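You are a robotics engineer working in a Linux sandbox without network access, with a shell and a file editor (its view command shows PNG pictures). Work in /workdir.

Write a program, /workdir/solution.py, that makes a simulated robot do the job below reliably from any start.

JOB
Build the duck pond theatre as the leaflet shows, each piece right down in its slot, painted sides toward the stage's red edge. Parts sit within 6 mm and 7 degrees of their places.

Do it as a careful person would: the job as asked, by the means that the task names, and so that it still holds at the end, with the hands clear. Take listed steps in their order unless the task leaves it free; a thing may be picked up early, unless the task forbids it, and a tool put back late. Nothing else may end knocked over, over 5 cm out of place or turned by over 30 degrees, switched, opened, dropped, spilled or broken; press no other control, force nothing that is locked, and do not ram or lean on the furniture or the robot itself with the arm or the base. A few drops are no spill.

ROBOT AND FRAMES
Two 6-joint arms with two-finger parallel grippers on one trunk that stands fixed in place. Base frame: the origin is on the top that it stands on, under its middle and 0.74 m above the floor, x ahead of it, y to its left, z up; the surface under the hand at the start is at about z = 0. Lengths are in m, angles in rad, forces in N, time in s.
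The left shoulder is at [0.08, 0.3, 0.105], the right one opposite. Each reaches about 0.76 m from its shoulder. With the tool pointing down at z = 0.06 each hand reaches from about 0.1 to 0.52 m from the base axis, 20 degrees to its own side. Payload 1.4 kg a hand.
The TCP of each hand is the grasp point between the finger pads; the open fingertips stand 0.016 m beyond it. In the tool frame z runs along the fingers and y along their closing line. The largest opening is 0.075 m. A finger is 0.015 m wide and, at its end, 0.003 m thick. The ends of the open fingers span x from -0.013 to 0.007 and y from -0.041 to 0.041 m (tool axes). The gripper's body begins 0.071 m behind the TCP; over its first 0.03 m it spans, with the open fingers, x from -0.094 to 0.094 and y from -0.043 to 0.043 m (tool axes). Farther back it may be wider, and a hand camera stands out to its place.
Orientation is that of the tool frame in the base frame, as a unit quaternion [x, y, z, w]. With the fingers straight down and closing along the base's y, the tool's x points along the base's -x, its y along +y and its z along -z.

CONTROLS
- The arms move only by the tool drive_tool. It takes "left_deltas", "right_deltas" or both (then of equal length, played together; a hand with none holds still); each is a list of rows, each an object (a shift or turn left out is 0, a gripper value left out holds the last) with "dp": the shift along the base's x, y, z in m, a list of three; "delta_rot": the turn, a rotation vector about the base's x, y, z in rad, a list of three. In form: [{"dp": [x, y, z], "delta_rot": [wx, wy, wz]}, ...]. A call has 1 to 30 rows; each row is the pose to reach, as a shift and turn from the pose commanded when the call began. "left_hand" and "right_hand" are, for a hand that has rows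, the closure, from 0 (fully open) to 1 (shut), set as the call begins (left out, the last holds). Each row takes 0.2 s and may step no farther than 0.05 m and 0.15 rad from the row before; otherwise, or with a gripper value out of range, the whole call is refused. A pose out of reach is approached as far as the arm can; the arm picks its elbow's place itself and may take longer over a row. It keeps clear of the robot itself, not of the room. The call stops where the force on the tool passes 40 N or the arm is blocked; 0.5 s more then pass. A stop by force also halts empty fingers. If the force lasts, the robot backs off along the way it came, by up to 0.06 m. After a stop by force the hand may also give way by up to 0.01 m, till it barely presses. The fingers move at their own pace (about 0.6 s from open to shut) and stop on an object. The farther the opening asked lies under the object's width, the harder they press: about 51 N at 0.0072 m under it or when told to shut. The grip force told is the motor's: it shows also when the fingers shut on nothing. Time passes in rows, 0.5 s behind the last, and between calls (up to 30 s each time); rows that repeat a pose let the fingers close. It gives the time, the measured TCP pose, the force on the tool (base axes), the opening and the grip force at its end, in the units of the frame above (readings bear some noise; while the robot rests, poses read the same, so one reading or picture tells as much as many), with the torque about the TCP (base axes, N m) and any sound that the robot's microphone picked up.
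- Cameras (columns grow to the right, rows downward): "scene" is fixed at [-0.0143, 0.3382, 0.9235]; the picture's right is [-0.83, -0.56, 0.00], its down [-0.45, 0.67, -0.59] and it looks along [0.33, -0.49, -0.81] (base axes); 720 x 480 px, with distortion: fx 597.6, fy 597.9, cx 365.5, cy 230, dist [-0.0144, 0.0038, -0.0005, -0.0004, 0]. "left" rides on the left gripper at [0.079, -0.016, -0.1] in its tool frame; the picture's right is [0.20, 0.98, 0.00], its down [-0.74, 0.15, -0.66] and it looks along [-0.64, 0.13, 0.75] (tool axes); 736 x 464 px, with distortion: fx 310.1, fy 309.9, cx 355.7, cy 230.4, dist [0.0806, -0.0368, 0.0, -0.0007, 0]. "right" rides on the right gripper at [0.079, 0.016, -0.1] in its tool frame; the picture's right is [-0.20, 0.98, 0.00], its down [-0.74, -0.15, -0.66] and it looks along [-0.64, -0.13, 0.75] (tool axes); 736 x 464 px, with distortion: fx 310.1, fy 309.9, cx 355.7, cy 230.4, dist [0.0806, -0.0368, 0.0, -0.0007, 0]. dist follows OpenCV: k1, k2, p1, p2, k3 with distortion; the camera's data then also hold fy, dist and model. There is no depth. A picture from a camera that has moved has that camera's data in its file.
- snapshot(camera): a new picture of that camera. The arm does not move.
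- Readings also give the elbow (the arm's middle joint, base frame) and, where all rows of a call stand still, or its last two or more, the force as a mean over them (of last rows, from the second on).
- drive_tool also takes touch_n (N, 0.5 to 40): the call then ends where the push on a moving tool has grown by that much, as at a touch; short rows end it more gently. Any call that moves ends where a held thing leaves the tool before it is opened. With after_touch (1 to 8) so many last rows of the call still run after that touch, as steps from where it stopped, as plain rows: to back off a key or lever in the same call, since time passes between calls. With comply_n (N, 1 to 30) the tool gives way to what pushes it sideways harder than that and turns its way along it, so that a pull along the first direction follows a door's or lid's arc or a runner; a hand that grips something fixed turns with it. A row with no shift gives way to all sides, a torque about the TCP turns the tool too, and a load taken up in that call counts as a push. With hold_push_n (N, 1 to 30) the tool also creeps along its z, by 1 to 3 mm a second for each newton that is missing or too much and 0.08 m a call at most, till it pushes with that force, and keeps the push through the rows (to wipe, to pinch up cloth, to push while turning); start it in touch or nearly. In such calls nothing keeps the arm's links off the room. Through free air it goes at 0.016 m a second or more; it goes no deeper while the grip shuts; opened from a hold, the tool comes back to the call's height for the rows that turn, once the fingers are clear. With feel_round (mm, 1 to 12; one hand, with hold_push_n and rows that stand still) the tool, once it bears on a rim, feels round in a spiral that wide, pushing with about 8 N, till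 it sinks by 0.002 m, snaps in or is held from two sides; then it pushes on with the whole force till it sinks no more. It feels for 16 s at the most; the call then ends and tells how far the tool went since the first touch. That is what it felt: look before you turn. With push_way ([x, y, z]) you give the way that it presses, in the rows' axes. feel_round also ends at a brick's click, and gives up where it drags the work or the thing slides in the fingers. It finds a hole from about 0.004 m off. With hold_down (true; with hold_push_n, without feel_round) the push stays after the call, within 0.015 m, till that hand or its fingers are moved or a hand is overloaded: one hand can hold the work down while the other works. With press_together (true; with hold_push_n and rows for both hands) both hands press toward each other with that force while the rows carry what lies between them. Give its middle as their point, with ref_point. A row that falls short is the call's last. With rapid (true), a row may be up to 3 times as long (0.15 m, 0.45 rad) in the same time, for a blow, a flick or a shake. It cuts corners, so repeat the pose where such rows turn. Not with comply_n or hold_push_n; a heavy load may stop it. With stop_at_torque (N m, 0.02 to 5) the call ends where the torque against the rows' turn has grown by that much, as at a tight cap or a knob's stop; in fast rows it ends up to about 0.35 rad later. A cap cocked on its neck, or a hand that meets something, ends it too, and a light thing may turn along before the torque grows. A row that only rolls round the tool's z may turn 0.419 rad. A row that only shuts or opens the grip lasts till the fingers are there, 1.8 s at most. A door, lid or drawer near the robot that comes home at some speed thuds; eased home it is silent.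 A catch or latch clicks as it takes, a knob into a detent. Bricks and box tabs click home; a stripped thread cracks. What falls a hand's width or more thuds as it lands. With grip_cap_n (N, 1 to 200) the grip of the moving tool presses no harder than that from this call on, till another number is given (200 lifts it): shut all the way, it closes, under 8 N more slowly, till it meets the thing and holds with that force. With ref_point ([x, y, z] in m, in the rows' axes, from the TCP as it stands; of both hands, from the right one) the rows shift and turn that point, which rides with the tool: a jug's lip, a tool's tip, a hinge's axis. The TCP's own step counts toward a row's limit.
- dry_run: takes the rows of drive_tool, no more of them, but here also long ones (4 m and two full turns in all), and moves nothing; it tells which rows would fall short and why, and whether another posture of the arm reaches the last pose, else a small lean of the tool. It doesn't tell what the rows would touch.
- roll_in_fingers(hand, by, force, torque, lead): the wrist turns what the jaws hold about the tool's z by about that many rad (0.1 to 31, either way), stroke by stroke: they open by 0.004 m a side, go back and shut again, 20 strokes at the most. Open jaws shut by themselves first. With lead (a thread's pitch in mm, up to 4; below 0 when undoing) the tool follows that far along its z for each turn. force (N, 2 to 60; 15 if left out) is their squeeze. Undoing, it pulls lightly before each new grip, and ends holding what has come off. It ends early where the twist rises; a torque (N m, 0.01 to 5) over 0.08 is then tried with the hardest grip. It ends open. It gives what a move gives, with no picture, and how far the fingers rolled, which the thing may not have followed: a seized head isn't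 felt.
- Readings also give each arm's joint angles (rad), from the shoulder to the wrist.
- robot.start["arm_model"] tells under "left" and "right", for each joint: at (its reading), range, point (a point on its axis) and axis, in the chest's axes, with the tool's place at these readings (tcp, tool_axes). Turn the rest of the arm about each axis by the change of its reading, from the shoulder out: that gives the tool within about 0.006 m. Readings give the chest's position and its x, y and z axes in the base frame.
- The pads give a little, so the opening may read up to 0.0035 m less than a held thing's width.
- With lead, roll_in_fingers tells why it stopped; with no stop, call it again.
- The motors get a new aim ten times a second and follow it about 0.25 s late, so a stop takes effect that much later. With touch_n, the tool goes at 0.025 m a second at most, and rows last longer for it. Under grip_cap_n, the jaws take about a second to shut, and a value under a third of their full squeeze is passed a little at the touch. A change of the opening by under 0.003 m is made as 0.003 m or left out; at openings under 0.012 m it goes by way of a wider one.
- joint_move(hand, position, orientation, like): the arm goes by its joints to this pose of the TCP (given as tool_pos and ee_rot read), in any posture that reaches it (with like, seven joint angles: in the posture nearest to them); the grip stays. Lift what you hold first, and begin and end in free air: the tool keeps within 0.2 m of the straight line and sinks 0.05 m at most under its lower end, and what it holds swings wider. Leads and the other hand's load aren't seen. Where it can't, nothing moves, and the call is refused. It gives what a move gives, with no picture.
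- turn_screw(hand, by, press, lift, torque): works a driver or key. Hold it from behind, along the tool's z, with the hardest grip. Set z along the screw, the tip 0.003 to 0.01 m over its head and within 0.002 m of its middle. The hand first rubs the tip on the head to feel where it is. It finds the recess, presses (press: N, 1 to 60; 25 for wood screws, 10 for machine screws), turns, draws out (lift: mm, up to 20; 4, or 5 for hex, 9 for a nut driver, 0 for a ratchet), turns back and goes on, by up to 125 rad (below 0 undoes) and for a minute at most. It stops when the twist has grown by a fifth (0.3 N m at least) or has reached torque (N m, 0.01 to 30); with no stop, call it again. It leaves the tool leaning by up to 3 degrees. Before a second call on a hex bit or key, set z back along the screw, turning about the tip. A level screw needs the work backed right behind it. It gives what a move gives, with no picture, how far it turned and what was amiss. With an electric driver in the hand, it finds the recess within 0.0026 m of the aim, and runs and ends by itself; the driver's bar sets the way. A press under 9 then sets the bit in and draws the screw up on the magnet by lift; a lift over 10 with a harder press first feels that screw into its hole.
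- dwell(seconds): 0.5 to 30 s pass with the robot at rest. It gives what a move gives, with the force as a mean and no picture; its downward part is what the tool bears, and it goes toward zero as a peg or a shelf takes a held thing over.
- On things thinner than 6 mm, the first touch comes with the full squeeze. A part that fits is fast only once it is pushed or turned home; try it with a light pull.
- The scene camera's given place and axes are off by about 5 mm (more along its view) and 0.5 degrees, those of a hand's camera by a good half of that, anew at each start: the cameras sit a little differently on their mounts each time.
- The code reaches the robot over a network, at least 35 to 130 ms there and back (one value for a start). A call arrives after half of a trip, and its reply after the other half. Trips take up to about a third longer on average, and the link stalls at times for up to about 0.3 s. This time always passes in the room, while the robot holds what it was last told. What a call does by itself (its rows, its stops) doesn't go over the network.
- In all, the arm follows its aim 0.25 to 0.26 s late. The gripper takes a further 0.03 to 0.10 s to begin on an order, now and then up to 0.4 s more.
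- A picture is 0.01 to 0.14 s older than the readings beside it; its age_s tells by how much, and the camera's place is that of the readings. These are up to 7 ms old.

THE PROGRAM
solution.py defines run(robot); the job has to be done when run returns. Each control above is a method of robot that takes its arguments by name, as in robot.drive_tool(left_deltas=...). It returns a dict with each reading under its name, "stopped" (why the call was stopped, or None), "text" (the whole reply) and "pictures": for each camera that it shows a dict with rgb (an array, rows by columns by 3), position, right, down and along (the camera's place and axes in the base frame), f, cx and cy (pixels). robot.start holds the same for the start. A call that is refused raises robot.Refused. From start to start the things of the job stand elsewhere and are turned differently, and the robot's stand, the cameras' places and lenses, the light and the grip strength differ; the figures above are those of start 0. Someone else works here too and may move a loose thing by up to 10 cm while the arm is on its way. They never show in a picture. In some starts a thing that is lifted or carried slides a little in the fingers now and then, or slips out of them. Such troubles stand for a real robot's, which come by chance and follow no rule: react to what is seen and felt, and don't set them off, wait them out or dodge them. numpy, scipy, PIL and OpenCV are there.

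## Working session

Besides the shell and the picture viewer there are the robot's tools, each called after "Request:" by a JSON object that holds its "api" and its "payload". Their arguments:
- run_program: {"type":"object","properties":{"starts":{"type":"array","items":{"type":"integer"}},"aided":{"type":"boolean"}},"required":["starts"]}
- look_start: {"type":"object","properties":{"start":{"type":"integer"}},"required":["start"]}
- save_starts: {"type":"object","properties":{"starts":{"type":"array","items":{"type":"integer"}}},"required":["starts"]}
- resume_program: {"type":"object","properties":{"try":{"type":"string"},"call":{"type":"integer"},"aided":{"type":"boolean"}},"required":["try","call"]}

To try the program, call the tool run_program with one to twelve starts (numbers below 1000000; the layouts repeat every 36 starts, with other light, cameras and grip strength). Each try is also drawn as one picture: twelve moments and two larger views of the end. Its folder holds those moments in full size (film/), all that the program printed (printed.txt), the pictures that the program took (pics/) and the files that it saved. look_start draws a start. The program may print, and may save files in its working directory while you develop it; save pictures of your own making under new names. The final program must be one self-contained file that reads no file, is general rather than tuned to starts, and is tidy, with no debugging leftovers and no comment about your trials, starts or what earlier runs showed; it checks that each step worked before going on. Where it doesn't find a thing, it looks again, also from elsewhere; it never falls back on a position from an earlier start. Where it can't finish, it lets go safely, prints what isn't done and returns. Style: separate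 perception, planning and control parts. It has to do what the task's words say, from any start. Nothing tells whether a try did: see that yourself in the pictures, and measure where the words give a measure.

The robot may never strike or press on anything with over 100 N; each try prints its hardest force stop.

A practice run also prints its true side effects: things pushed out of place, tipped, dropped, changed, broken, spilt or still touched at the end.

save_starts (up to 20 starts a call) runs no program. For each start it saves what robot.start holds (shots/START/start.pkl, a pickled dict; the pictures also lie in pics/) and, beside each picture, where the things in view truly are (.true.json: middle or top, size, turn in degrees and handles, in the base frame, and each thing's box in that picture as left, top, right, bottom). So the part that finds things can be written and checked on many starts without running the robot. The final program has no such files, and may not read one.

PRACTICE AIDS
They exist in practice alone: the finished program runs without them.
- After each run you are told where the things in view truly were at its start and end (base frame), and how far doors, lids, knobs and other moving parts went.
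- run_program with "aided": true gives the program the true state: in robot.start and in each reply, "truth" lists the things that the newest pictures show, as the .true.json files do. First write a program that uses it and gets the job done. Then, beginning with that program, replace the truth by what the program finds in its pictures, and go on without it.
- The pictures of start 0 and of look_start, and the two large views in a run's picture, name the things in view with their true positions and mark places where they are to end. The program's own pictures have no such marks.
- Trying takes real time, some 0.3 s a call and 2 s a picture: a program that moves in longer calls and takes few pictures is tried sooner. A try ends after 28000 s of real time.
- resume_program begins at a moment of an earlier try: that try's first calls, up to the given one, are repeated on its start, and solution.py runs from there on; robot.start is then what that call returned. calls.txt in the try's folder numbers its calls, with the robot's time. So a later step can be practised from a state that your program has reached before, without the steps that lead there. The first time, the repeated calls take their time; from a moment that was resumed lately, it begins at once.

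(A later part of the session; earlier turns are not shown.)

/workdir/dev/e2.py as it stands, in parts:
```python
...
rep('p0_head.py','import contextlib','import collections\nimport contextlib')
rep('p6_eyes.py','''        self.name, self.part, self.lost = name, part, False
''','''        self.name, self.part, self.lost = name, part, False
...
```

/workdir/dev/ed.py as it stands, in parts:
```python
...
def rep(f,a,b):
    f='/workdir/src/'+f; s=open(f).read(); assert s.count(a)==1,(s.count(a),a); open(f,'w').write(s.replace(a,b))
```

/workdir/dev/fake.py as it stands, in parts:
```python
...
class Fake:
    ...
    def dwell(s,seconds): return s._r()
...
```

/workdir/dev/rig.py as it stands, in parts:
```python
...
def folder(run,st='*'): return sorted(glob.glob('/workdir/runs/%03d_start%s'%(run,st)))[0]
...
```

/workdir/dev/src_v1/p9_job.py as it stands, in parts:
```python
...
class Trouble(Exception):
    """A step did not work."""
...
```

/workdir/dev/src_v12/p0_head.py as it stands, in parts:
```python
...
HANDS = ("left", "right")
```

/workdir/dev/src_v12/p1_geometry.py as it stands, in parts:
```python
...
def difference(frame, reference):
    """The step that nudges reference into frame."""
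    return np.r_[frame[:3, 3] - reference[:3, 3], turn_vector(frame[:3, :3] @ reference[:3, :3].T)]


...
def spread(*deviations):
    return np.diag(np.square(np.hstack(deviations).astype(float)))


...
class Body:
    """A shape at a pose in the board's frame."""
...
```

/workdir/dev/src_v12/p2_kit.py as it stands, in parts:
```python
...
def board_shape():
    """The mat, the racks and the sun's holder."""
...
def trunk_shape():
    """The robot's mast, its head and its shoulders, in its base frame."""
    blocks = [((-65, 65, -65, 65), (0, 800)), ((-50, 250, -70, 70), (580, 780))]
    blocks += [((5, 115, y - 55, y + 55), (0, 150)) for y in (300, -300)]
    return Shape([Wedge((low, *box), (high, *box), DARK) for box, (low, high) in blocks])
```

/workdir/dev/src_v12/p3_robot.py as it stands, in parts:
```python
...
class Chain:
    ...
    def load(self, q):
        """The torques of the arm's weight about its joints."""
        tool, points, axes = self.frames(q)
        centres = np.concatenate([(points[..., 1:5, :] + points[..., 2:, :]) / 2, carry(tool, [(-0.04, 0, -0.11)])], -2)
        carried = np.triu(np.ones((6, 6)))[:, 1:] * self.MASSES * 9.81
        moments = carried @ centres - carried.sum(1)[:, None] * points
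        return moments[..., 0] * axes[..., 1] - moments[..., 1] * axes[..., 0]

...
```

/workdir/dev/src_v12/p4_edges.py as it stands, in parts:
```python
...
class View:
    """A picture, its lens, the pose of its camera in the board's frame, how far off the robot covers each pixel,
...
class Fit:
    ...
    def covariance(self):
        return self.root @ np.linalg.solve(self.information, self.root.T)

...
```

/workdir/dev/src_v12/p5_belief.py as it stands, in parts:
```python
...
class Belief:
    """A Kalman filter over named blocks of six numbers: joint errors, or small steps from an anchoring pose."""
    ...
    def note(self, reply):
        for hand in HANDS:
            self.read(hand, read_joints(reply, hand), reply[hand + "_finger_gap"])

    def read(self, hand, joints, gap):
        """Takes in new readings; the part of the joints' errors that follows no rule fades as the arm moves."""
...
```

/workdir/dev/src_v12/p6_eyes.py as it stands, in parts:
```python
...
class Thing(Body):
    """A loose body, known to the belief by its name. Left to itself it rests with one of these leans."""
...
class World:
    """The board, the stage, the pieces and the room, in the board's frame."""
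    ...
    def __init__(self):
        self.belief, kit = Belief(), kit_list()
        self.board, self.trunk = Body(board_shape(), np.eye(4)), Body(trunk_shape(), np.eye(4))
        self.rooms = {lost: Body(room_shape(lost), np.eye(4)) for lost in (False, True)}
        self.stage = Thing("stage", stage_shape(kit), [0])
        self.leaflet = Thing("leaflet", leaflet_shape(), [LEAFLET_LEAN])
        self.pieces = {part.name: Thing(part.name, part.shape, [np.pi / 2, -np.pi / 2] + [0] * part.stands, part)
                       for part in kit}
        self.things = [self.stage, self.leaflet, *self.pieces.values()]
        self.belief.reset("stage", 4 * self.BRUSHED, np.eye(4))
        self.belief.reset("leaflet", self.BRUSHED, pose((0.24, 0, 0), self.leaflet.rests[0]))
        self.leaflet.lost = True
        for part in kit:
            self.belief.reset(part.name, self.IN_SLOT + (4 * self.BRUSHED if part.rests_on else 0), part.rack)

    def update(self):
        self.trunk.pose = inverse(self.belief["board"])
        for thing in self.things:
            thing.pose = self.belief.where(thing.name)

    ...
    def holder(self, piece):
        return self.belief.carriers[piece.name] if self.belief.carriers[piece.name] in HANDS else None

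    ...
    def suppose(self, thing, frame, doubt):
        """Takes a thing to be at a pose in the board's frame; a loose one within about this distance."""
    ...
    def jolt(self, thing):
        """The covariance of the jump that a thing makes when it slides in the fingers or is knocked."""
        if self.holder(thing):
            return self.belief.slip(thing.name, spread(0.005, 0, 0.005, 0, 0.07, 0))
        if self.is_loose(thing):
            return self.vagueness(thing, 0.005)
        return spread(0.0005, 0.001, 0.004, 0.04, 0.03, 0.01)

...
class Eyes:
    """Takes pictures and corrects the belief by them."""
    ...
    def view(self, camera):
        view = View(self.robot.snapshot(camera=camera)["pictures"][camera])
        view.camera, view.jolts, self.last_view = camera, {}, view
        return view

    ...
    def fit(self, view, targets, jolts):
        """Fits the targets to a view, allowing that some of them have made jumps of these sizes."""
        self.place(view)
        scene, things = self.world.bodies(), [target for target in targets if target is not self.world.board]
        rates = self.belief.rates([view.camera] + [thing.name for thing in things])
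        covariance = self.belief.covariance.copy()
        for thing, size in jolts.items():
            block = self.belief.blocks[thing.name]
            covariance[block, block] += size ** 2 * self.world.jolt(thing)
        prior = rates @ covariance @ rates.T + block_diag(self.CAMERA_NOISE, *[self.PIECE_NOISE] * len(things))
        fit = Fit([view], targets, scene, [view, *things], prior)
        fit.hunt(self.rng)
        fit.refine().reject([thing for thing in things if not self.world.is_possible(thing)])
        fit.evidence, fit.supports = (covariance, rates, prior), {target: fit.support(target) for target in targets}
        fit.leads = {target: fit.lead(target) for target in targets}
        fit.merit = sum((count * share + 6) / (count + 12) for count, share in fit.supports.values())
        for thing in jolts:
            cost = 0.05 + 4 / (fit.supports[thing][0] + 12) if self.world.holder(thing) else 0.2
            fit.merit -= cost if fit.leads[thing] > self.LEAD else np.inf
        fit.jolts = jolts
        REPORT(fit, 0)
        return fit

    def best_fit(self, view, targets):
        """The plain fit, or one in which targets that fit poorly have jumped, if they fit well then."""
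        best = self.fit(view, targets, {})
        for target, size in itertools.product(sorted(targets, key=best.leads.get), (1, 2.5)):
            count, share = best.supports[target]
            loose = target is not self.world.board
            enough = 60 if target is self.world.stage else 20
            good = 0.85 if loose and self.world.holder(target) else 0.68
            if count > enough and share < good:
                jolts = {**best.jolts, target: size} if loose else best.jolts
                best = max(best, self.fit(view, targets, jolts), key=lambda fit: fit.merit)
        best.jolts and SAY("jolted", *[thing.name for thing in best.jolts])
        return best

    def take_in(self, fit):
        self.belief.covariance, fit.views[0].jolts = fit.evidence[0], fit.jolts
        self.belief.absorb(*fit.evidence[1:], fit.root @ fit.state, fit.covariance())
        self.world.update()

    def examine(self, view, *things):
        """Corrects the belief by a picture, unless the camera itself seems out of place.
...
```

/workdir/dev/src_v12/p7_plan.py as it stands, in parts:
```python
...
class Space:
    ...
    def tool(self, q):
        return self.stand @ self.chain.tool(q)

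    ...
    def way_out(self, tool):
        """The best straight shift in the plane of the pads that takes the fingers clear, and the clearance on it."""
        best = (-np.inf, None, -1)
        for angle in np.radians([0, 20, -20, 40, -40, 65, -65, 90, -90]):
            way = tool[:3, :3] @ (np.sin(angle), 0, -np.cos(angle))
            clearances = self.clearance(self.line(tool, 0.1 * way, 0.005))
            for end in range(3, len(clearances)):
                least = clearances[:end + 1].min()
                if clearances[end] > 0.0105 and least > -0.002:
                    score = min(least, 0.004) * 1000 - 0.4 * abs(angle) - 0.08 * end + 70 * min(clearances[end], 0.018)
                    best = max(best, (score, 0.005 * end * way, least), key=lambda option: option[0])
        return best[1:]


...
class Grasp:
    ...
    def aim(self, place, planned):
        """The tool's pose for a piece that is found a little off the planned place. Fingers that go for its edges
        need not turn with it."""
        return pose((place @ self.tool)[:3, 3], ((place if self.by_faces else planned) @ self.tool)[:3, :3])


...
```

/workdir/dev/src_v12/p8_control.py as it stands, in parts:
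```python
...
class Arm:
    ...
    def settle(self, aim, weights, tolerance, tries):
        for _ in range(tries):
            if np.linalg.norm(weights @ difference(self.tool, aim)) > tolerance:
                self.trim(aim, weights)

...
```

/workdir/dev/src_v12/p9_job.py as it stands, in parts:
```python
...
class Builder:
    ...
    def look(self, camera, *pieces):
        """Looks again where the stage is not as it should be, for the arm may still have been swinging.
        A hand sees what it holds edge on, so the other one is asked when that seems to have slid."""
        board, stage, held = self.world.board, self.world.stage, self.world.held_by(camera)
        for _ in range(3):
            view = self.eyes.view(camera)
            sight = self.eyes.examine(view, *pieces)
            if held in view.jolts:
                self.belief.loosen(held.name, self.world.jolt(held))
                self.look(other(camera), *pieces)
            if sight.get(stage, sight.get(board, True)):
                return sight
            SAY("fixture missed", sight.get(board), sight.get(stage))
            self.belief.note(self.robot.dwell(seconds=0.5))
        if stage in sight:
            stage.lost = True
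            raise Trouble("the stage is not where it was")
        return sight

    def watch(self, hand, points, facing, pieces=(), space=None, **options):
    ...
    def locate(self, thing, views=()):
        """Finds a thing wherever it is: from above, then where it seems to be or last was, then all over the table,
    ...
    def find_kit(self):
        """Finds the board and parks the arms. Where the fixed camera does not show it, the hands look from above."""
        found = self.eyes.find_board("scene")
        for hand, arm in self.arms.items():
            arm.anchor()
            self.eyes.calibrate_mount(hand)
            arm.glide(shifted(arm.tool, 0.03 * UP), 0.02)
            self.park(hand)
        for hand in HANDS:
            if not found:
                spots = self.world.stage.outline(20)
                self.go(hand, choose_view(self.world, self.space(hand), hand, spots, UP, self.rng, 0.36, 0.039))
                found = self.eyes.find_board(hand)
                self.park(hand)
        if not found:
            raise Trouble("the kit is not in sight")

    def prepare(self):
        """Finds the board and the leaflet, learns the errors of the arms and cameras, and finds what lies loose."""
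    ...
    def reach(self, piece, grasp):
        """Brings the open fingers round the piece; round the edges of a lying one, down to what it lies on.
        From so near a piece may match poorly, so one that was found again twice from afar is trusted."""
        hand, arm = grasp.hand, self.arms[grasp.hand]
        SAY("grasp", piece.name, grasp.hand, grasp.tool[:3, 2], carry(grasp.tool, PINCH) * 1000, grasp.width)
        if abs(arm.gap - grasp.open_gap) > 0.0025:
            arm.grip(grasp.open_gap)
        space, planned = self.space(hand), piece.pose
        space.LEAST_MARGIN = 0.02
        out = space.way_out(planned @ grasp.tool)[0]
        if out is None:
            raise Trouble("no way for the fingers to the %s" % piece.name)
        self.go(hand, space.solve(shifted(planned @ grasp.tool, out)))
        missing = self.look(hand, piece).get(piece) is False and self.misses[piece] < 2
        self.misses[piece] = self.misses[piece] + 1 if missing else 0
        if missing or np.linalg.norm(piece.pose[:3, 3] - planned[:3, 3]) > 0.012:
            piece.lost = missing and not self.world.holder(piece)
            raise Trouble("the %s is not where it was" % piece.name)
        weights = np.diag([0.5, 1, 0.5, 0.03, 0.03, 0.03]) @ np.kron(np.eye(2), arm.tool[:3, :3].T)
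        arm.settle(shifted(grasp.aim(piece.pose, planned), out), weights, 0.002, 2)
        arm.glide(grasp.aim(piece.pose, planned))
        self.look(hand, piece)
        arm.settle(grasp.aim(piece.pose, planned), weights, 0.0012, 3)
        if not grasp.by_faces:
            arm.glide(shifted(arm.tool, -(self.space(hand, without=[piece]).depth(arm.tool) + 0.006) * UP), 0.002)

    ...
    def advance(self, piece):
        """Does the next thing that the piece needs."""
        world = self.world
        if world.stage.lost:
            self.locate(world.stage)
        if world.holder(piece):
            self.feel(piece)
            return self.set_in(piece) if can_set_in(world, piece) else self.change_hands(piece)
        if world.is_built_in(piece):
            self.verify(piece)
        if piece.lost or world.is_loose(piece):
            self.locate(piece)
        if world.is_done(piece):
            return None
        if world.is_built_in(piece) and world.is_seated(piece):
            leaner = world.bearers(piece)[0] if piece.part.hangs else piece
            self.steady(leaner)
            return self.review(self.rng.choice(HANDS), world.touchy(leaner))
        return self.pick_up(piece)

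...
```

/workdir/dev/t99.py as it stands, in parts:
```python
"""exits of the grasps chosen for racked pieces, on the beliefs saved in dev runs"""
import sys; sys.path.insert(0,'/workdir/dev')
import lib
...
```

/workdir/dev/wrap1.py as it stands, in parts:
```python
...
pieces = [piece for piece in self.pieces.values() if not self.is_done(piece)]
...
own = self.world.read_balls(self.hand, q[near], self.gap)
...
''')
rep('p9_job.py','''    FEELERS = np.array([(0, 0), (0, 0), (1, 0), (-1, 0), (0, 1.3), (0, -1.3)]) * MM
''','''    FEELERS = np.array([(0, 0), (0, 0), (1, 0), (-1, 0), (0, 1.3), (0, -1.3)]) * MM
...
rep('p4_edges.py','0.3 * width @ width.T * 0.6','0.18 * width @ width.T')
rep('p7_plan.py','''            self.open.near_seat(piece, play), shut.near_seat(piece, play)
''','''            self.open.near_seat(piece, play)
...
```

```bash
cd /workdir && cat > dev/e100.py <<'E'
import sys; sys.path.insert(0,'/workdir/dev')
from ed import *
rep('p7_plan.py','''        """The best straight shift in the plane of the pads that takes the fingers clear, and the clearance on it."""
        best = (-np.inf, None, -1)
        for angle in np.radians([0, 20, -20, 40, -40, 65, -65, 90, -90]):
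            way = tool[:3, :3] @ (np.sin(angle), 0, -np.cos(angle))
''','''        """The best straight shift in the plane of the pads that takes the fingers clear, and the clearance on it.
        Close over the board it never dips, for the fingertips would catch on a rack."""
        best = (-np.inf, None, -1)
        for angle in np.radians([0, 20, -20, 40, -40, 65, -65, 78, -78, 90, -90]):
            way = tool[:3, :3] @ (np.sin(angle), 0, -np.cos(angle))
            if way[2] < -0.05 and tool[2, 3] < 0.08:
                continue
''')
rep('p6_eyes.py','''        self.board, self.trunk = Body(board_shape(), np.eye(4)), Body(trunk_shape(), np.eye(4))
''','''        self.board, self.trunk = Thing("board", board_shape(), [0]), Body(trunk_shape(), np.eye(4))
''')
rep('p6_eyes.py','''        best = self.fit(view, targets, {})
        for target, size in itertools.product(sorted(targets, key=best.leads.get), (1, 2.5)):
            count, share = best.supports[target]
            loose = target is not self.world.board
            enough = 60 if target is self.world.stage else 20
            good = 0.85 if loose and self.world.holder(target) else 0.68
            if count > enough and share < good:
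                jolts = {**best.jolts, target: size} if loose else best.jolts
                best = max(best, self.fit(view, targets, jolts), key=lambda fit: fit.merit)
''','''        board, stage, best = self.world.board, self.world.stage, self.fit(view, targets, {})
        for target in sorted(targets, key=best.leads.get):
            for size in (0, 0, 1, 2.5) if target is board else (1, 2.5):
                count, share = best.supports[target]
                poor = count > (60 if target is stage else 20) and share < (0.85 if self.world.holder(target) else 0.68)
                if target is board and size:
                    poor = best.leads[board] < 0 and count > 100 and best.leads.get(stage, 0) < self.LEAD
                if poor:
                    jolts = {**best.jolts, target: size} if size else best.jolts
                    best = max(best, self.fit(view, targets, jolts), key=lambda fit: fit.merit)
''')
rep('p6_eyes.py','''        """The plain fit, or one in which targets that fit poorly have jumped, if they fit well then."""
''','''        """The plain fit, or one in which targets that fit poorly have jumped, if they fit well then.
        The board is first tried again as it lies, and stays there as long as the stage on it fits."""
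''')
rep('p9_job.py','''        """Looks again where the stage is not as it should be, for the arm may still have been swinging.
''','''        """Looks again where the board or the stage is not as it should be, for the arm may have been swinging.
''')
rep('p9_job.py','''            if sight.get(stage, sight.get(board, True)):
                return sight
''','''            if sight.get(stage, sight.get(board, True)) and board not in view.jolts:
                return sight
''')
rep('p9_job.py','''        if stage in sight:
            stage.lost = True
            raise Trouble("the stage is not where it was")
        return sight
''','''        fixture = stage if sight.get(stage) is False else board
        fixture.lost = True
        raise Trouble("the %s is not where it was" % fixture.name)
''')
rep('p9_job.py','''        if not found:
            raise Trouble("the kit is not in sight")
''','''        self.world.board.lost = not found
        if not found:
            raise Trouble("the kit is not in sight")
''')
rep('p9_job.py','''        if world.stage.lost:
            self.locate(world.stage)
''','''        if world.board.lost:
            self.prepare()
        if world.stage.lost:
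            self.locate(world.stage)
''')
rep('p9_job.py','''        self.look(hand, piece)
        arm.settle(grasp.aim(piece.pose, planned), weights, 0.0012, 3)
''','''        self.look(hand, piece)
        if np.linalg.norm(difference(arm.tool, grasp.aim(piece.pose, planned))[:3]) > 0.02:
            raise Trouble("the fingers have caught on their way to the %s" % piece.name)
        arm.settle(grasp.aim(piece.pose, planned), weights, 0.0012, 3)
''')
E
python3 dev/e100.py && python3 dev/t99.py exits_new && python3 - <<'E'
import pickle,numpy as np
a,b=(pickle.load(open('/workdir/dev/exits_%s.pkl'%k,'rb')) for k in('old','new'))
n=0
for x,y in zip(a,b):
    if str(x[:-1])!=str(y[:-1]): n+=1; print(*x[:-1],'->',*y[2:-1])
print(n)
E
sed -n '/== \[20[0-9]\]/,/== \[2[4-9][0-9]\]/p' runs/028_start658/full.txt | grep -v "look.*stage:0/0.00 arch.*J:" | cut -c1-130 | head -70
```

```text
326 time 166.5
_start699990 sky right [ -8. 125.] [ 0.    0.94 -0.34] [  0. -25.  43.] 1.9 0.6
_start699993 sky right [ -8. 125.] [ 0.    0.94 -0.34] [  0. -25.  43.] 1.9 0.5
_start700009 sky right [ -8. 125.] [ 0.    0.94 -0.34] [  0. -25.  43.] 1.9 0.4
_start700010 sky right [ -8. 125.] [ 0.    0.94 -0.34] [  0. -25.  43.] 1.9 0.4
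_start700012 right pillar right [-16.  29.] [ 0.    0.17 -0.98] [  0. -31.  26.] 2.5 0.4
_start936009 sky right [ -8. 125.] [ 0.    0.94 -0.34] [  0. -25.  43.] 1.9 0.4
_start936026 sky right [ -8. 125.] [ 0.    0.94 -0.34] [  0. -25.  43.] 1.9 0.3
_start936028 right pillar right [-16.  29.] [ 0.    0.17 -0.98] [  0. -31.  26.] 2.5 0.4
0
```

```bash
cd /workdir && for s in 658 622; do echo $s; grep -n "==" runs/028_start$s/full.txt | head -8 | tr '\n' ' '; echo; awk '/\[(19[0-9]|2[0-4][0-9])\]|look (19[0-9]|2[0-4][0-9]) /' runs/028_start$s/full.txt | awk '!/look/ || !s[$2]++' | cut -c1-125 | head -44; done; ls dev/sol_*.py; cat dev/sol_put.py
```

```text
658
122:== [32] hill t=89 cpu=47 129:== [41] hill t=121 cpu=49 160:== [65] long wave t=167 cpu=56 170:== [75] long wave t=194 cpu=59 195:== [98] left pillar t=244 cpu=68 204:== [108] left pillar t=270 cpu=70 229:== [129] right pillar t=314 cpu=77 236:== [139] right pillar t=341 cpu=79 
  [190] settle [  1.5   1.6   4.8   0.4 -11.7   1.2] glide
  [191] settle [  2.    0.8   5.1   0.4 -14.2  -1.4] 3.15>3.58 [ -3.3   0.   17.8 -11.4   0.    0. ]
  [192] settle [  1.8   0.8   5.   -1.4 -14.6   3.3] 3.58>3.41 [ -1.8   0.   18.6 -10.3   0.   -4. ]
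  [194] shut [  1.7   0.4   1.6  10.2 -66.2  -9.8] 0.0 0.03010936831717306
== [196] arch t=514 cpu=130
  [196] locate arch 0 0 [ 234.3 -165.8   10.1] [-125.7   -4.6 -126.7]
    look 198 right b:196/0.98 stage:0/0.00 [-0.7 0.5 -0.3 -0.8 1.1 2.7] [-0. 0. -0. 0. 0. -0.]
  [198] proposal arch 115.21008291199205 0.9145224124360325 0.22771835955966738 [ 242.9 -172.5    9.7] [-121.2   -7.8 -124.3]
  [198] proposal arch 113.20973625835316 0.9334010017250844 0.24087508819396425 [ 243.6 -174.1    8.3] [-121.6   -8.1 -124.3]
  [198] proposal arch 174.0 0.1206896551724138 -0.2792250839760473 [162.8   0.4  28.5] [ 0.1 -3.6  0.8]
  [198] proposal arch 127.80667960643768 0.13823709177889845 -0.3460544734363429 [181.2  -0.3  28.1] [ -1.4 -23.7   4.1]
  [198] proposal arch 0 0.0 0.0 [-84.1   0.7 176.7] [ 0.  0. -0.]
  [198] proposal arch 0 0.0 0.0 [-84.1   0.7 176.7] [ 0.  0. -0.]
  [198] proposal arch 113.86627063584419 0.8903316491440059 0.2477440326695568 [ 244.2 -175.3    7.1] [-122.    -8.3 -124.3]
  [198] proposal arch 113.91429208146093 0.91658870773594 0.2452685929596921 [ 244.  -175.     7.4] [-121.9   -8.3 -124.3]
  [198] proposal arch 117.75872567147883 0.259647652875116 0.217362010088874 [ 243.9 -175.6    6.7] [  4.5 -89.2   4.5]
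  [198] proposal arch 101.96627034674236 0.27886230931962913 0.23105160445044337 [ 243.5 -176.9    5.7] [  5.8 -69.3   8.8]
  [198] proposal arch 138.8744687142161 0.2345657071077578 0.09259328982217993 [ 241.9 -167.    26.4] [  7.6 -93.1  -4.9]
  [198] proposal arch 132.94570853974335 0.2736932229183992 0.08567220779920874 [ 241.3 -179.3   27.8] [ 10.6 -90.4  -5.2]
  [198] proposal arch 77.07243736941699 0.31311900846362173 0.15278793448217212 [ 270.1 -167.4    6.5] [  23.2 -104.4   18.1]
  [198] proposal arch 117.7154448154765 0.302897819768084 0.1666763670144679 [ 248.8 -175.3    6.5] [ 11.7 -93.4  11.7]
  [198] proposal arch 113.9382721348272 0.9341347717080788 0.2409290598176529 [ 243.7 -174.3    8.1] [-121.7   -8.1 -124.3]
  [198] proposal arch 113.95182029070878 0.9253390833913959 0.24055058467377644 [ 243.9 -174.7    7.7] [-121.8   -8.2 -124.3]
  [198] proposal arch 113.95232063032545 0.9343347442691147 0.24093425963285692 [ 243.8 -174.5    7.9] [-121.8   -8.2 -124.3]
  [198] proposal arch 113.92655127270082 0.9253225235287019 0.24099892457026473 [ 243.9 -174.8    7.6] [-121.9   -8.2 -124.3]
  [198] proposal arch 113.93314993816196 0.9341845523699265 0.24051236149627406 [ 243.9 -174.6    7.8] [-121.8   -8.2 -124.3]
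  [198] proposal arch 113.92130899541775 0.9252367921137745 0.24099459103958967 [ 243.9 -174.8    7.7] [-121.8   -8.2 -124.3]
  [198] locate arch 1 1 [ 243.8 -174.5    7.9] [-121.8   -8.2 -124.3]
    look 200 right b:251/0.98 stage:0/0.00 [-0. -0.5 0.3 -0.1 -2.5 -1.7] [-0. -0. 0. 0. 0. -0.]
  [200] proposal arch 286.7866372021867 0.8973409856868876 0.23384571775046717 [ 244.4 -176.2    7.1] [-121.4   -8.4 -125.4]
  [200] proposal arch 286.3848899808907 0.907655277888373 0.23104193323242894 [ 244.4 -176.2    7.1] [-121.4   -8.4 -125.4]
  [200] proposal arch 436.7498734298077 0.06568908698099953 -0.41300673619660233 [162.1  -0.5  29. ] [-0.5 -1.6  0.6]
  [200] proposal arch 435.8719985530721 0.07973984840215019 -0.44876710904631417 [169.2   2.8  27.9] [-2.1 -2.3  4.2]
  [200] proposal arch 0 0.0 0.0 [-84.1   0.7 176.7] [ 0.  0. -0.]
  [200] proposal arch 0 0.0 0.0 [-84.1   0.7 176.7] [ 0.  0. -0.]
  [200] proposal arch 286.359918603073 0.8971506137586666 0.23377799462279333 [ 244.4 -176.2    7. ] [-121.4   -8.4 -125.3]
  [200] proposal arch 286.642239638998 0.9077394064829969 0.2310566341272143 [ 244.4 -176.2    7. ] [-121.4   -8.4 -125.3]
  [200] proposal arch 271.06923989330085 0.22241199776801163 0.20439798769288067 [ 243.2 -176.8    5.9] [  5.3 -87.1   5.9]
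  [200] proposal arch 261.58757306458733 0.250487768180172 0.20931546510229002 [ 243.7 -176.9    5.7] [  4.6 -87.6   5.2]
  [200] proposal arch 269.8004395555679 0.22357215060122518 0.20457291060625601 [ 243.2 -176.8    5.9] [  5.1 -87.1   5.8]
  [200] proposal arch 261.1698608884154 0.2595909270626059 0.22479535222279212 [ 243.9 -176.9    5.7] [  4.5 -87.7   5.1]
  [200] proposal arch 269.08792478059195 0.22876711983558268 0.2145204454895568 [ 242.9 -176.5    6.3] [  4.9 -87.2   5.5]
  [200] proposal arch 262.6572884154381 0.2826591949252186 0.21775721103414417 [ 244.1 -176.8    5.8] [  4.2 -88.3   4.8]
  [200] proposal arch 286.70816709492584 0.9077900915100587 0.23107263785998464 [ 244.4 -176.2    7. ] [-121.4   -8.5 -125.4]
622
122:== [32] hill t=90 cpu=46 134:== [43] hill t=130 cpu=49 162:== [67] long wave t=178 cpu=57 172:== [77] long wave t=204 cpu=60 200:== [100] left pillar t=250 cpu=68 210:== [111] left pillar t=279 cpu=71 239:== [134] right pillar t=324 cpu=79 246:== [144] right pillar t=350 cpu=81 
    look 191 right b:352/0.96 stage:0/0.00 [-0.2 -0.5 0.2 -0.6 -1.3 -1.5] [-0. 0. 0. 0. 0. -0.]
  [191] proposal arch 266.6681506865625 0.8190748232581733 0.2756453626304573 [ 233.8 -175.5    7. ] [-123.9   -2.8 -127.9]
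  [191] proposal arch 266.6226703531685 0.8228903014156944 0.2759168798241086 [ 233.8 -175.4    6.9] [-123.9   -2.8 -127.9]
  [191] proposal arch 385.1473716972615 0.018174861142508925 -0.3701075608762033 [161.   -0.3  28.6] [-0.6 -1.   1.4]
  [191] proposal arch 361.7635253373269 0.035935076616356317 -0.3431419257067828 [163.5   0.9  28.3] [ -0.5 -11.2   2.1]
  [191] proposal arch 0 0.0 0.0 [-84.3   0.3 176.7] [ 0.  0. -0.]
  [191] proposal arch 0 0.0 0.0 [-84.3   0.3 176.7] [ 0.  0. -0.]
  [191] proposal arch 267.74226756266614 0.8235413748104283 0.27538839424416617 [ 233.8 -175.4    6.9] [-123.9   -2.8 -127.9]
  [191] proposal arch 266.72434102500995 0.8189935931393109 0.2755599716697889 [ 233.8 -175.5    7. ] [-123.9   -2.8 -127.9]
  [191] proposal arch 266.52786495357844 0.8228699145352737 0.27597394786563223 [ 233.8 -175.4    6.9] [-124.    -2.8 -128. ]
  [191] proposal arch 266.668549191445 0.8190704402204936 0.2756579665985752 [ 233.8 -175.5    6.9] [-123.9   -2.8 -127.9]
  [191] proposal arch 255.43677594123238 0.2856669466561913 0.28806964571123644 [ 230.8 -175.     6.7] [  0.4 -84.9   0.7]
  [191] proposal arch 286.1824408148567 0.3264242572488365 0.2284995265004676 [ 236.2 -175.5    6.7] [ -2.1 -92.7  -2.2]
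  [191] proposal arch 286.9500676550082 0.3296990816004649 0.2399282146189665 [ 235.  -175.3    6.7] [ -1.2 -92.1  -1.4]
  [191] proposal arch 253.96576573845118 0.2917499446582846 0.28912402598756876 [ 230.7 -175.     6.7] [  0.5 -84.9   0.8]
  [191] proposal arch 266.6772517274271 0.8223560565910668 0.27554055311721093 [ 233.8 -175.5    7. ] [-123.9   -2.8 -127.9]
  [191] proposal arch 266.62347568955056 0.818982838830901 0.2755509191769912 [ 233.8 -175.5    7. ] [-123.9   -2.8 -127.9]
  [191] proposal arch 266.69808996122276 0.8152988068485454 0.2755505344166441 [ 233.8 -175.5    7. ] [-123.9   -2.8 -127.9]
  [191] proposal arch 266.70626388432777 0.8152504062215569 0.2755480357939186 [ 233.8 -175.5    7. ] [-123.9   -2.8 -127.9]
  [191] proposal arch 266.58342493546206 0.8152982882869907 0.2757028303878782 [ 233.8 -175.5    7. ] [-123.9   -2.8 -127.9]
  [191] proposal arch 266.56939178728464 0.8266207486684205 0.27592251822135566 [ 233.8 -175.4    6.9] [-123.9   -2.8 -128. ]
  [191] locate arch 2 2 [ 233.8 -175.4    6.9] [-123.9   -2.8 -128. ]
  [191] grasp arch right [-0.8  0.6  0. ] [12.2 97.  15.8] 0.03174250001998924
    look 194 right b:450/0.41 stage:0/0.00 arch:89/0.65 [-1.4 0.7 0.6 9.4 2.7 -6.1] [-0. 0. 0. 0. 0. -0.] [ 3.1 0.3 0.6 -6.2 
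  [194] jolted arch
  [194] jolted arch
  [194] fixture missed False None
    look 196 right b:446/0.39 stage:0/0.00 arch:90/0.56 [-1.6 0.6 0.3 9.2 3.6 -6.2] [-0. 0. 0. 0. 0. -0.] [ 3.  -0.3  1.3 -15
  [196] jolted arch
  [196] jolted arch
  [196] fixture missed False None
    look 198 right b:463/0.40 stage:0/0.00 arch:91/0.58 [-1.5 0.7 0.6 9.2 3. -6.2] [-0. 0. 0. 0. 0. -0.] [ 2.9 0.2 0.6 -5.5 2
  [198] jolted arch
  [198] jolted arch
  [198] fixture missed False None
  [200] settle [ 1.7  0.6  1.9  4.9 -9.8  0.4] 5.39>2.12 [ 0.   0.  17.4  7.4  7.3  4.8]
  [201] settle [ 0.6 -0.7  3.   1.  -4.6  0.2] 2.12>1.69 [ 0.   0.   8.6  0.   3.7 -2.6]
    look 203 right b:354/0.96 stage:0/0.00 arch:93/0.86 [-1.7 -0. -0.8 1.7 5.1 0.5] [-0. 0. 0. 0. 0. -0.] [ -0.1  0.5 -0.4  1
  [204] settle [ 0.4  1.2 -1.   2.5  0.3  2.9] 5.95>0.90 [-1.6 24.1  0.  -8.3  0.   0. ]
  [206] shut [ 3.7  1.1 -4.3 -0.6 55.1  0.8] 0.035 0.03174250001998924
== [210] arch t=548 cpu=139
  [210] locate arch 0 0 [ 234.1 -273.5    8. ] [-119.    -2.9 -132.4]
    look 212 right b:295/0.89 stage:0/0.00 [-0.1 0.5 -0.1 2.4 -1.3 -1.4] [-0. 0. 0. 0. 0. -0.]
  [212] proposal arch 146.26145991714952 0.9179551468527837 0.28920958462858615 [ 236.2 -267.2    7.5] [-123.2   -4.6 -126.9]
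dev/sol_arch.py
dev/sol_full.py
dev/sol_loose.py
dev/sol_put.py
dev/sol_short.py
import sys; sys.path.insert(0,'/workdir/dev')
from rig import *
def job(b,spy):
    h=int(spy.start['pictures']['scene']['rgb'].astype(np.int64).sum())
    names=['second duckling','left reed','short wave','right pillar','mother duck','cherry tree','first duckling','right reed','left pillar','long wave']
    forced=[names[(h//2)%len(names)]] if h%2 else []
    print('FORCED',forced)
    advance=b.advance
    def adv(p):
        if p.name in forced and b.world.holder(p):
            b.put_down(p); forced.clear(); print('laid down',p.name,spy.n); return
        return advance(p)
    b.advance=adv
    if b.attempt(b.prepare,tries=3): b.build()
    checkpoint(b,'end'); b.attempt(b.finish,tries=3); print('UNFINISHED',[p.name for p in b.world.unfinished()])
S['limit']=1300
run=rigged(job)
```

```bash
cd /workdir && cat > dev/e101.py <<'E'
import sys; sys.path.insert(0,'/workdir/dev')
from ed import *
rep('p6_eyes.py','''            covariance[block, block] += size ** 2 * self.world.jolt(thing)
''','''            covariance[block, block] += size ** 2 * self.world.jolt(thing)
        if self.world.board in jolts and view.camera in HANDS:
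            block = self.belief.blocks[view.camera, "drift"]
            covariance[block, block] += spread(5 * Belief.DRIFT)
''')
rep('p6_eyes.py','''        """Fits the targets to a view, allowing that some of them have made jumps of these sizes."""
''','''        """Fits the targets to a view, allowing that some of them have made jumps of these sizes.
        What looks like a jump of the board may as well be one of the arm, till other views tell."""
''')
E
python3 dev/e101.py; cat > dev/t100.py <<'E'
"""replays the looks of a dev run from a checkpoint with the present perception"""
import sys; sys.path.insert(0,'/workdir/dev')
import lib,rig
from lib import *
lib.SAY=lambda *a:None; lib.REPORT=lambda *a:None
run,st,lo,hi=map(int,sys.argv[1:5]); f=rig.folder(run,st); d=rig.load(run,st)
cp=max(n for n in (int(x[-8:-4]) for x in glob.glob(f+'/state/*')) if n<lo)
w=World(); s=pickle.load(open(f+'/state/%04d.pkl'%cp,'rb')); b=w.belief; b.__dict__.update(s['belief'])
for p in w.things: p.lost=s['lost'][p.name]
e=Eyes(None,w); b0=b['board']; done=set(); arch=w.pieces['arch']
for v in d['views']:
    if not cp<v['n']<=hi or v['n'] in done: continue
    done.add(v['n'])
    for h in HANDS: b.read(h,v['readings'][h],v['gaps'][h]); b.ways[h]=v['ways'][h]
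    pic=dict(v['pic']); pic['rgb']=v['pic']['rgb']; view=View(pic); view.camera,view.jolts=v['camera'],{}
    t=[]
    if 'arch' in v['targets'] and v['carriers']['arch'] is None: w.suppose(arch,v['pieces']['arch'],0.002); t=[arch]
    best=[None]; take=e.take_in
    def spy(fit): best[0]=fit; Eyes.take_in(e,fit)
    e.take_in=spy; sight=e.examine(view,*t)
    print(v['n'],v['camera'],'old %d/%.2f'%v['sup'][0],{k.name:x for k,x in sight.items()},best[0] and ['%d/%.2f'%x for x in best[0].supports.values()],[k.name for k in view.jolts],np.round(difference(b['board'],b0)[[0,1,5]]*1000,1),np.round(b['right','drift']*1000))
E
python3 dev/t100.py 28 622 189 220; echo;  python3 dev/t100.py 28 658 208 260; echo; python3 dev/t100.py 27 406 625 640
```

```text
189 right old 357/0.73 {'board': True} ['357/0.74', '0/0.00'] [] [0. 0. 0.] [-0. -0. -0.  0.  1.  1.]
191 right old 352/0.96 {'board': True} ['352/0.95', '0/0.00'] [] [0.  0.  0.2] [-1. -0. -0. -0.  1.  0.]
194 right old 450/0.41 {'board': True, 'arch': True} ['430/0.96', '0/0.00', '92/0.84'] ['board'] [6.4 0.4 0.3] [ 2.  4.  3. -5.  1. -0.]
196 right old 446/0.39 {'board': True, 'arch': True} ['431/0.96', '0/0.00', '94/0.85'] [] [6.4 0.3 0.5] [ 2.  4.  3. -5.  1. -0.]
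198 right old 463/0.40 {'board': True, 'arch': True} ['452/0.96', '0/0.00', '94/0.86'] [] [6.5 0.3 0.3] [ 2.  4.  3. -5.  1. -0.]
203 right old 354/0.96 {'board': True, 'arch': True} ['345/0.83', '0/0.00', '96/0.91'] [] [  8.4  11.3 -24.6] [ 6.  2. -1.  8.  8. 28.]
212 right old 295/0.89 {'board': True} ['247/0.74', '0/0.00'] [] [  5.   12.6 -10.6] [-0. -1. -2. -3.  0.  8.]
214 right old 529/0.94 {'board': True} ['519/0.74', '0/0.00'] [] [ 4.1 13.2 -8.8] [-1.  1.  0. -5.  0. 10.]
217 right old 393/0.95 {'board': True, 'arch': True} ['367/0.88', '0/0.00', '119/0.95'] [] [ 3.4 12.8 -9.4] [-0.  2.  1. -0.  1.  1.]
219 right old 323/0.96 {'board': True, 'arch': True} ['303/0.88', '0/0.00', '122/0.97'] [] [  2.9  12.7 -11.7] [-0.  1. -1. -2.  3. -0.]

198 right old 196/0.98 {'board': True} ['196/0.97', '0/0.00'] [] [0. 0. 0.] [ 1.  0.  1.  1. -0. -1.]
200 right old 251/0.98 {'board': True} ['251/0.97', '0/0.00'] [] [0.1 0.1 0.2] [-1. -1. -0. -1. -0.  0.]
203 right old 482/0.64 {'board': True, 'arch': True} ['482/0.63', '0/0.00', '84/0.80'] [] [0.3 0.2 0.6] [-1.  2.  5.  9. -6. -2.]
205 right old 344/0.98 {'board': True, 'arch': True} ['344/0.98', '0/0.00', '82/0.89'] [] [0.4 0.2 0.7] [ 1.  1.  2.  4. -5. -2.]
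215 right old 386/0.96 {'board': True} ['386/0.96', '0/0.00'] [] [0.5 0.3 0.9] [ 0.  0.  2.  7. -0.  1.]
217 right old 346/0.78 {'board': True} ['338/0.77', '0/0.00'] [] [0.5 0.3 0.8] [ 2. -2. -2. -3. -2.  2.]
219 right old 397/0.30 {'board': True, 'arch': True} ['376/0.86', '0/0.00', '142/0.90'] ['board'] [ 3.4  0.4 -0.5] [  1. -18. -20. -23.   1.  -1.]
221 right old 468/0.21 {'board': True, 'arch': True} ['479/0.92', '0/0.00', '188/0.80'] ['board'] [ 8.8 -1.2  5.1] [ 2.  5.  3. -8. -2. -4.]
223 right old 463/0.13 {'board': True, 'arch': True} ['479/0.96', '0/0.00', '103/0.97'] [] [ 8.7 -0.7  5.6] [ 3.  6.  3. -7. -2. -3.]
228 right old 447/0.15 {'board': True, 'arch': True} ['465/0.94', '0/0.00', '113/0.82'] ['board'] [ 6.1 -1.4  5.7] [ 1. 24. 26. 19.  0. -6.]
230 right old 397/0.92 {'board': True, 'arch': True} ['378/0.86', '0/0.00', '91/0.98'] ['board'] [2.1 0.5 0.8] [ 1.  2.  1.  2. -1. -1.]
238 right old 399/0.98 {'board': True} ['396/0.97', '0/0.00'] [] [3.5 3.6 0.4] [ 5.  5. -5.  5. -1.  5.]
242 left old 180/0.95 {'board': True, 'stage': True} ['215/0.79', '493/0.80'] [] [2.5 0.5 4.9] [ 0.  0. -0.  0. -0. -0.]
243 right old 0/0.00 {} None [] [2.5 0.5 4.9] [ 0.  0. -0.  0. -0. -0.]
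249 left old 528/0.99 {'board': True, 'stage': True} ['564/0.93', '548/0.88'] [] [2.3 1.1 5.6] [ 0.  0. -0.  0. -0. -0.]
250 right old 147/0.83 {'board': True} ['156/0.90', '0/0.00'] [] [2.2 1.1 5.4] [ 0. -0. -0. -1. -0. -2.]
253 left old 199/0.97 {'board': True, 'stage': True} ['239/0.82', '393/0.91'] [] [2.2 1.  5.3] [ 0. -0. -0. -1. -0. -2.]
255 left old 300/0.93 {'board': True, 'stage': True} ['302/0.94', '456/0.89'] [] [2.2 1.  5.3] [ 0. -0. -0. -1. -0. -2.]

605 right old 226/0.92 {'board': True} ['226/0.92', '0/0.00'] [] [-0. -0.  0.] [ 0. -1. -1. -0.  3. -1.]
607 right old 567/0.72 {'board': True, 'stage': True} ['577/0.72', '387/0.82'] [] [-0. -0.  0.] [-0.  0.  0.  0. -2.  0.]
609 right old 393/0.71 {'board': True, 'stage': True} ['393/0.71', '429/0.76'] [] [-0.  -0.   0.1] [ 0.  0. -0. -2. -3.  1.]
611 right old 435/0.87 {'board': True, 'stage': True} ['435/0.87', '427/0.80'] [] [-0.  0.  0.] [-0. -0. -1. -1. -2.  1.]
614 right old 320/0.84 {'board': True, 'arch': True} ['321/0.83', '0/0.00', '91/0.60'] [] [ 0.  -0.   0.2] [-2. -0.  2.  8. -4.  4.]
617 right old 280/0.95 {'board': True, 'arch': True} ['277/0.89', '0/0.00', '96/0.80'] [] [ 0.1 -0.   0.2] [-2. -0.  1.  4. -4.  2.]
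629 right old 498/0.17 {'stage': False} None [] [ 0.1 -0.   0.2] [-0. -0.  0.  0. -0.  0.]
631 right old 504/0.79 {'board': True, 'stage': True} ['503/0.79', '326/0.88'] [] [ 0. -0.  0.] [-2.  0. -2. -2.  1.  2.]
633 right old 623/0.87 {'board': True, 'stage': True} ['626/0.86', '356/0.76'] [] [-0.  -0.  -0.5] [ 0.  2. -2. -4. -3.  2.]
637 right old 543/0.68 {'board': True, 'stage': True, 'arch': True} ['543/0.68', '27/1.00', '253/0.75'] [] [-0.  -0.  -0.5] [ 1. -0. -1. -1. -0. -1.]
```

```bash
cd /workdir && cp dev/src_v12/p6_eyes.py dev/src_v12/p9_job.py src/ && cat > dev/e102.py <<'E'
import sys; sys.path.insert(0,'/workdir/dev')
from ed import *
rep('p6_eyes.py','''        self.board, self.trunk = Body(board_shape(), np.eye(4)), Body(trunk_shape(), np.eye(4))
''','''        self.board, self.trunk = Thing("board", board_shape(), [0]), Body(trunk_shape(), np.eye(4))
''')
rep('p6_eyes.py','''            loose = target is not self.world.board
            enough = 60 if target is self.world.stage else 20
            good = 0.85 if loose and self.world.holder(target) else 0.68
''','''            loose = target is not self.world.board or view.camera == "scene"
            enough = 60 if target is self.world.stage else 20
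            good = 0.85 if self.world.holder(target) else 0.68
''')
rep('p6_eyes.py','''        """The plain fit, or one in which targets that fit poorly have jumped, if they fit well then."""
''','''        """The plain fit, or one in which targets that fit poorly have jumped, if they fit well then.
        Only the fixed camera can tell a jump of the board from one of its own."""
''')
rep('p9_job.py','''        """Looks again where the stage is not as it should be, for the arm may still have been swinging.
''','''        """Looks again where the stage is not as it should be: the arm may have swung, or the board been pushed.
''')
rep('p9_job.py','''            self.belief.note(self.robot.dwell(seconds=0.5))
''','''            self.belief.note(self.robot.dwell(seconds=0.5))
            self.eyes.examine(self.eyes.view("scene"))
''')
rep('p9_job.py','''        self.look(hand, piece)
        arm.settle(grasp.aim(piece.pose, planned), weights, 0.0012, 3)
''','''        self.look(hand, piece)
        if np.linalg.norm(difference(arm.tool, grasp.aim(piece.pose, planned))[:3]) > 0.02:
            raise Trouble("the fingers have caught on their way to the %s" % piece.name)
        arm.settle(grasp.aim(piece.pose, planned), weights, 0.0012, 3)
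''')
E
python3 dev/e102.py; grep -h "look.* scene " runs/032*/full.txt | awk '{print $2,$4,$5}' | tr '\n' ';' | cut -c1-1500; echo; ls runs/033_start972010/pics/*scene.png | xargs -n1 basename | tr '\n' ' '; ls runs/033_start972010/film | head -20; grep -n "last_view" src/*.py
```

```text
1 b:676/0.92 stage:629/0.88;13 b:791/0.93 stage:629/0.88;1 b:702/0.90 stage:601/0.88;13 b:853/0.90 stage:601/0.89;1 b:781/0.95 stage:666/0.87;13 b:850/0.95 stage:666/0.86;412 b:1040/0.97 stage:449/0.85;1 b:276/0.90 stage:299/0.93;12 b:334/0.92 stage:110/0.85;494 b:380/0.90 stage:82/0.89;1 b:722/0.94 stage:644/0.87;13 b:830/0.94 stage:645/0.86;1 b:530/0.98 stage:637/0.92;13 b:259/0.96 stage:551/0.89;1 b:737/0.89 stage:652/0.86;12 b:866/0.91 stage:652/0.86;633 b:1076/0.93 stage:388/0.87;1 b:597/0.98 stage:653/0.88;13 b:447/0.95 stage:652/0.87;1 b:426/0.94 stage:235/0.74;12 b:439/0.93 stage:102/0.94;1 b:774/0.95 stage:662/0.85;13 b:802/0.95 stage:662/0.85;1 b:685/0.92 stage:611/0.88;13 b:836/0.92 stage:613/0.89;1 b:394/0.91 stage:174/0.98;13 b:330/0.94 stage:356/0.97;

000_scene.png 001_scene.png 014_scene.png 1023_scene.png 1061_scene.png 1107_scene.png 1147_scene.png 1191_scene.png 1228_scene.png 1270_scene.png 1310_scene.png 380_scene.png 478_scene.png 545_scene.png 587_scene.png 648_scene.png 694_scene.png 738_scene.png 782_scene.png 821_scene.png 864_scene.png 918_scene.png 957_scene.png 00_0s.png
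01_115s.png
02_317s.png
03_828s.png
04_1242s.png
05_1835s.png
06_2367s.png
07_2765s.png
08_3224s.png
09_3726s.png
10_4337s.png
11_5087s.png
src/p6_eyes.py:211:        self.rng, self.last_view = np.random.default_rng(0), None
src/p6_eyes.py:215:        view.camera, view.jolts, self.last_view = camera, {}, view
src/p9_job.py:83:        view, sight = self.eyes.last_view, {}
src/p9_job.py:124:            views.append(self.eyes.last_view)
src/p9_job.py:148:        staged, views = self.look("scene").get(self.world.stage), [self.eyes.last_view]
src/p9_job.py:157:                views.append(self.eyes.last_view)
src/p9_job.py:191:            if seen or (slide > 0.01 and self.eyes.find_swung(self.eyes.last_view, piece)):
```

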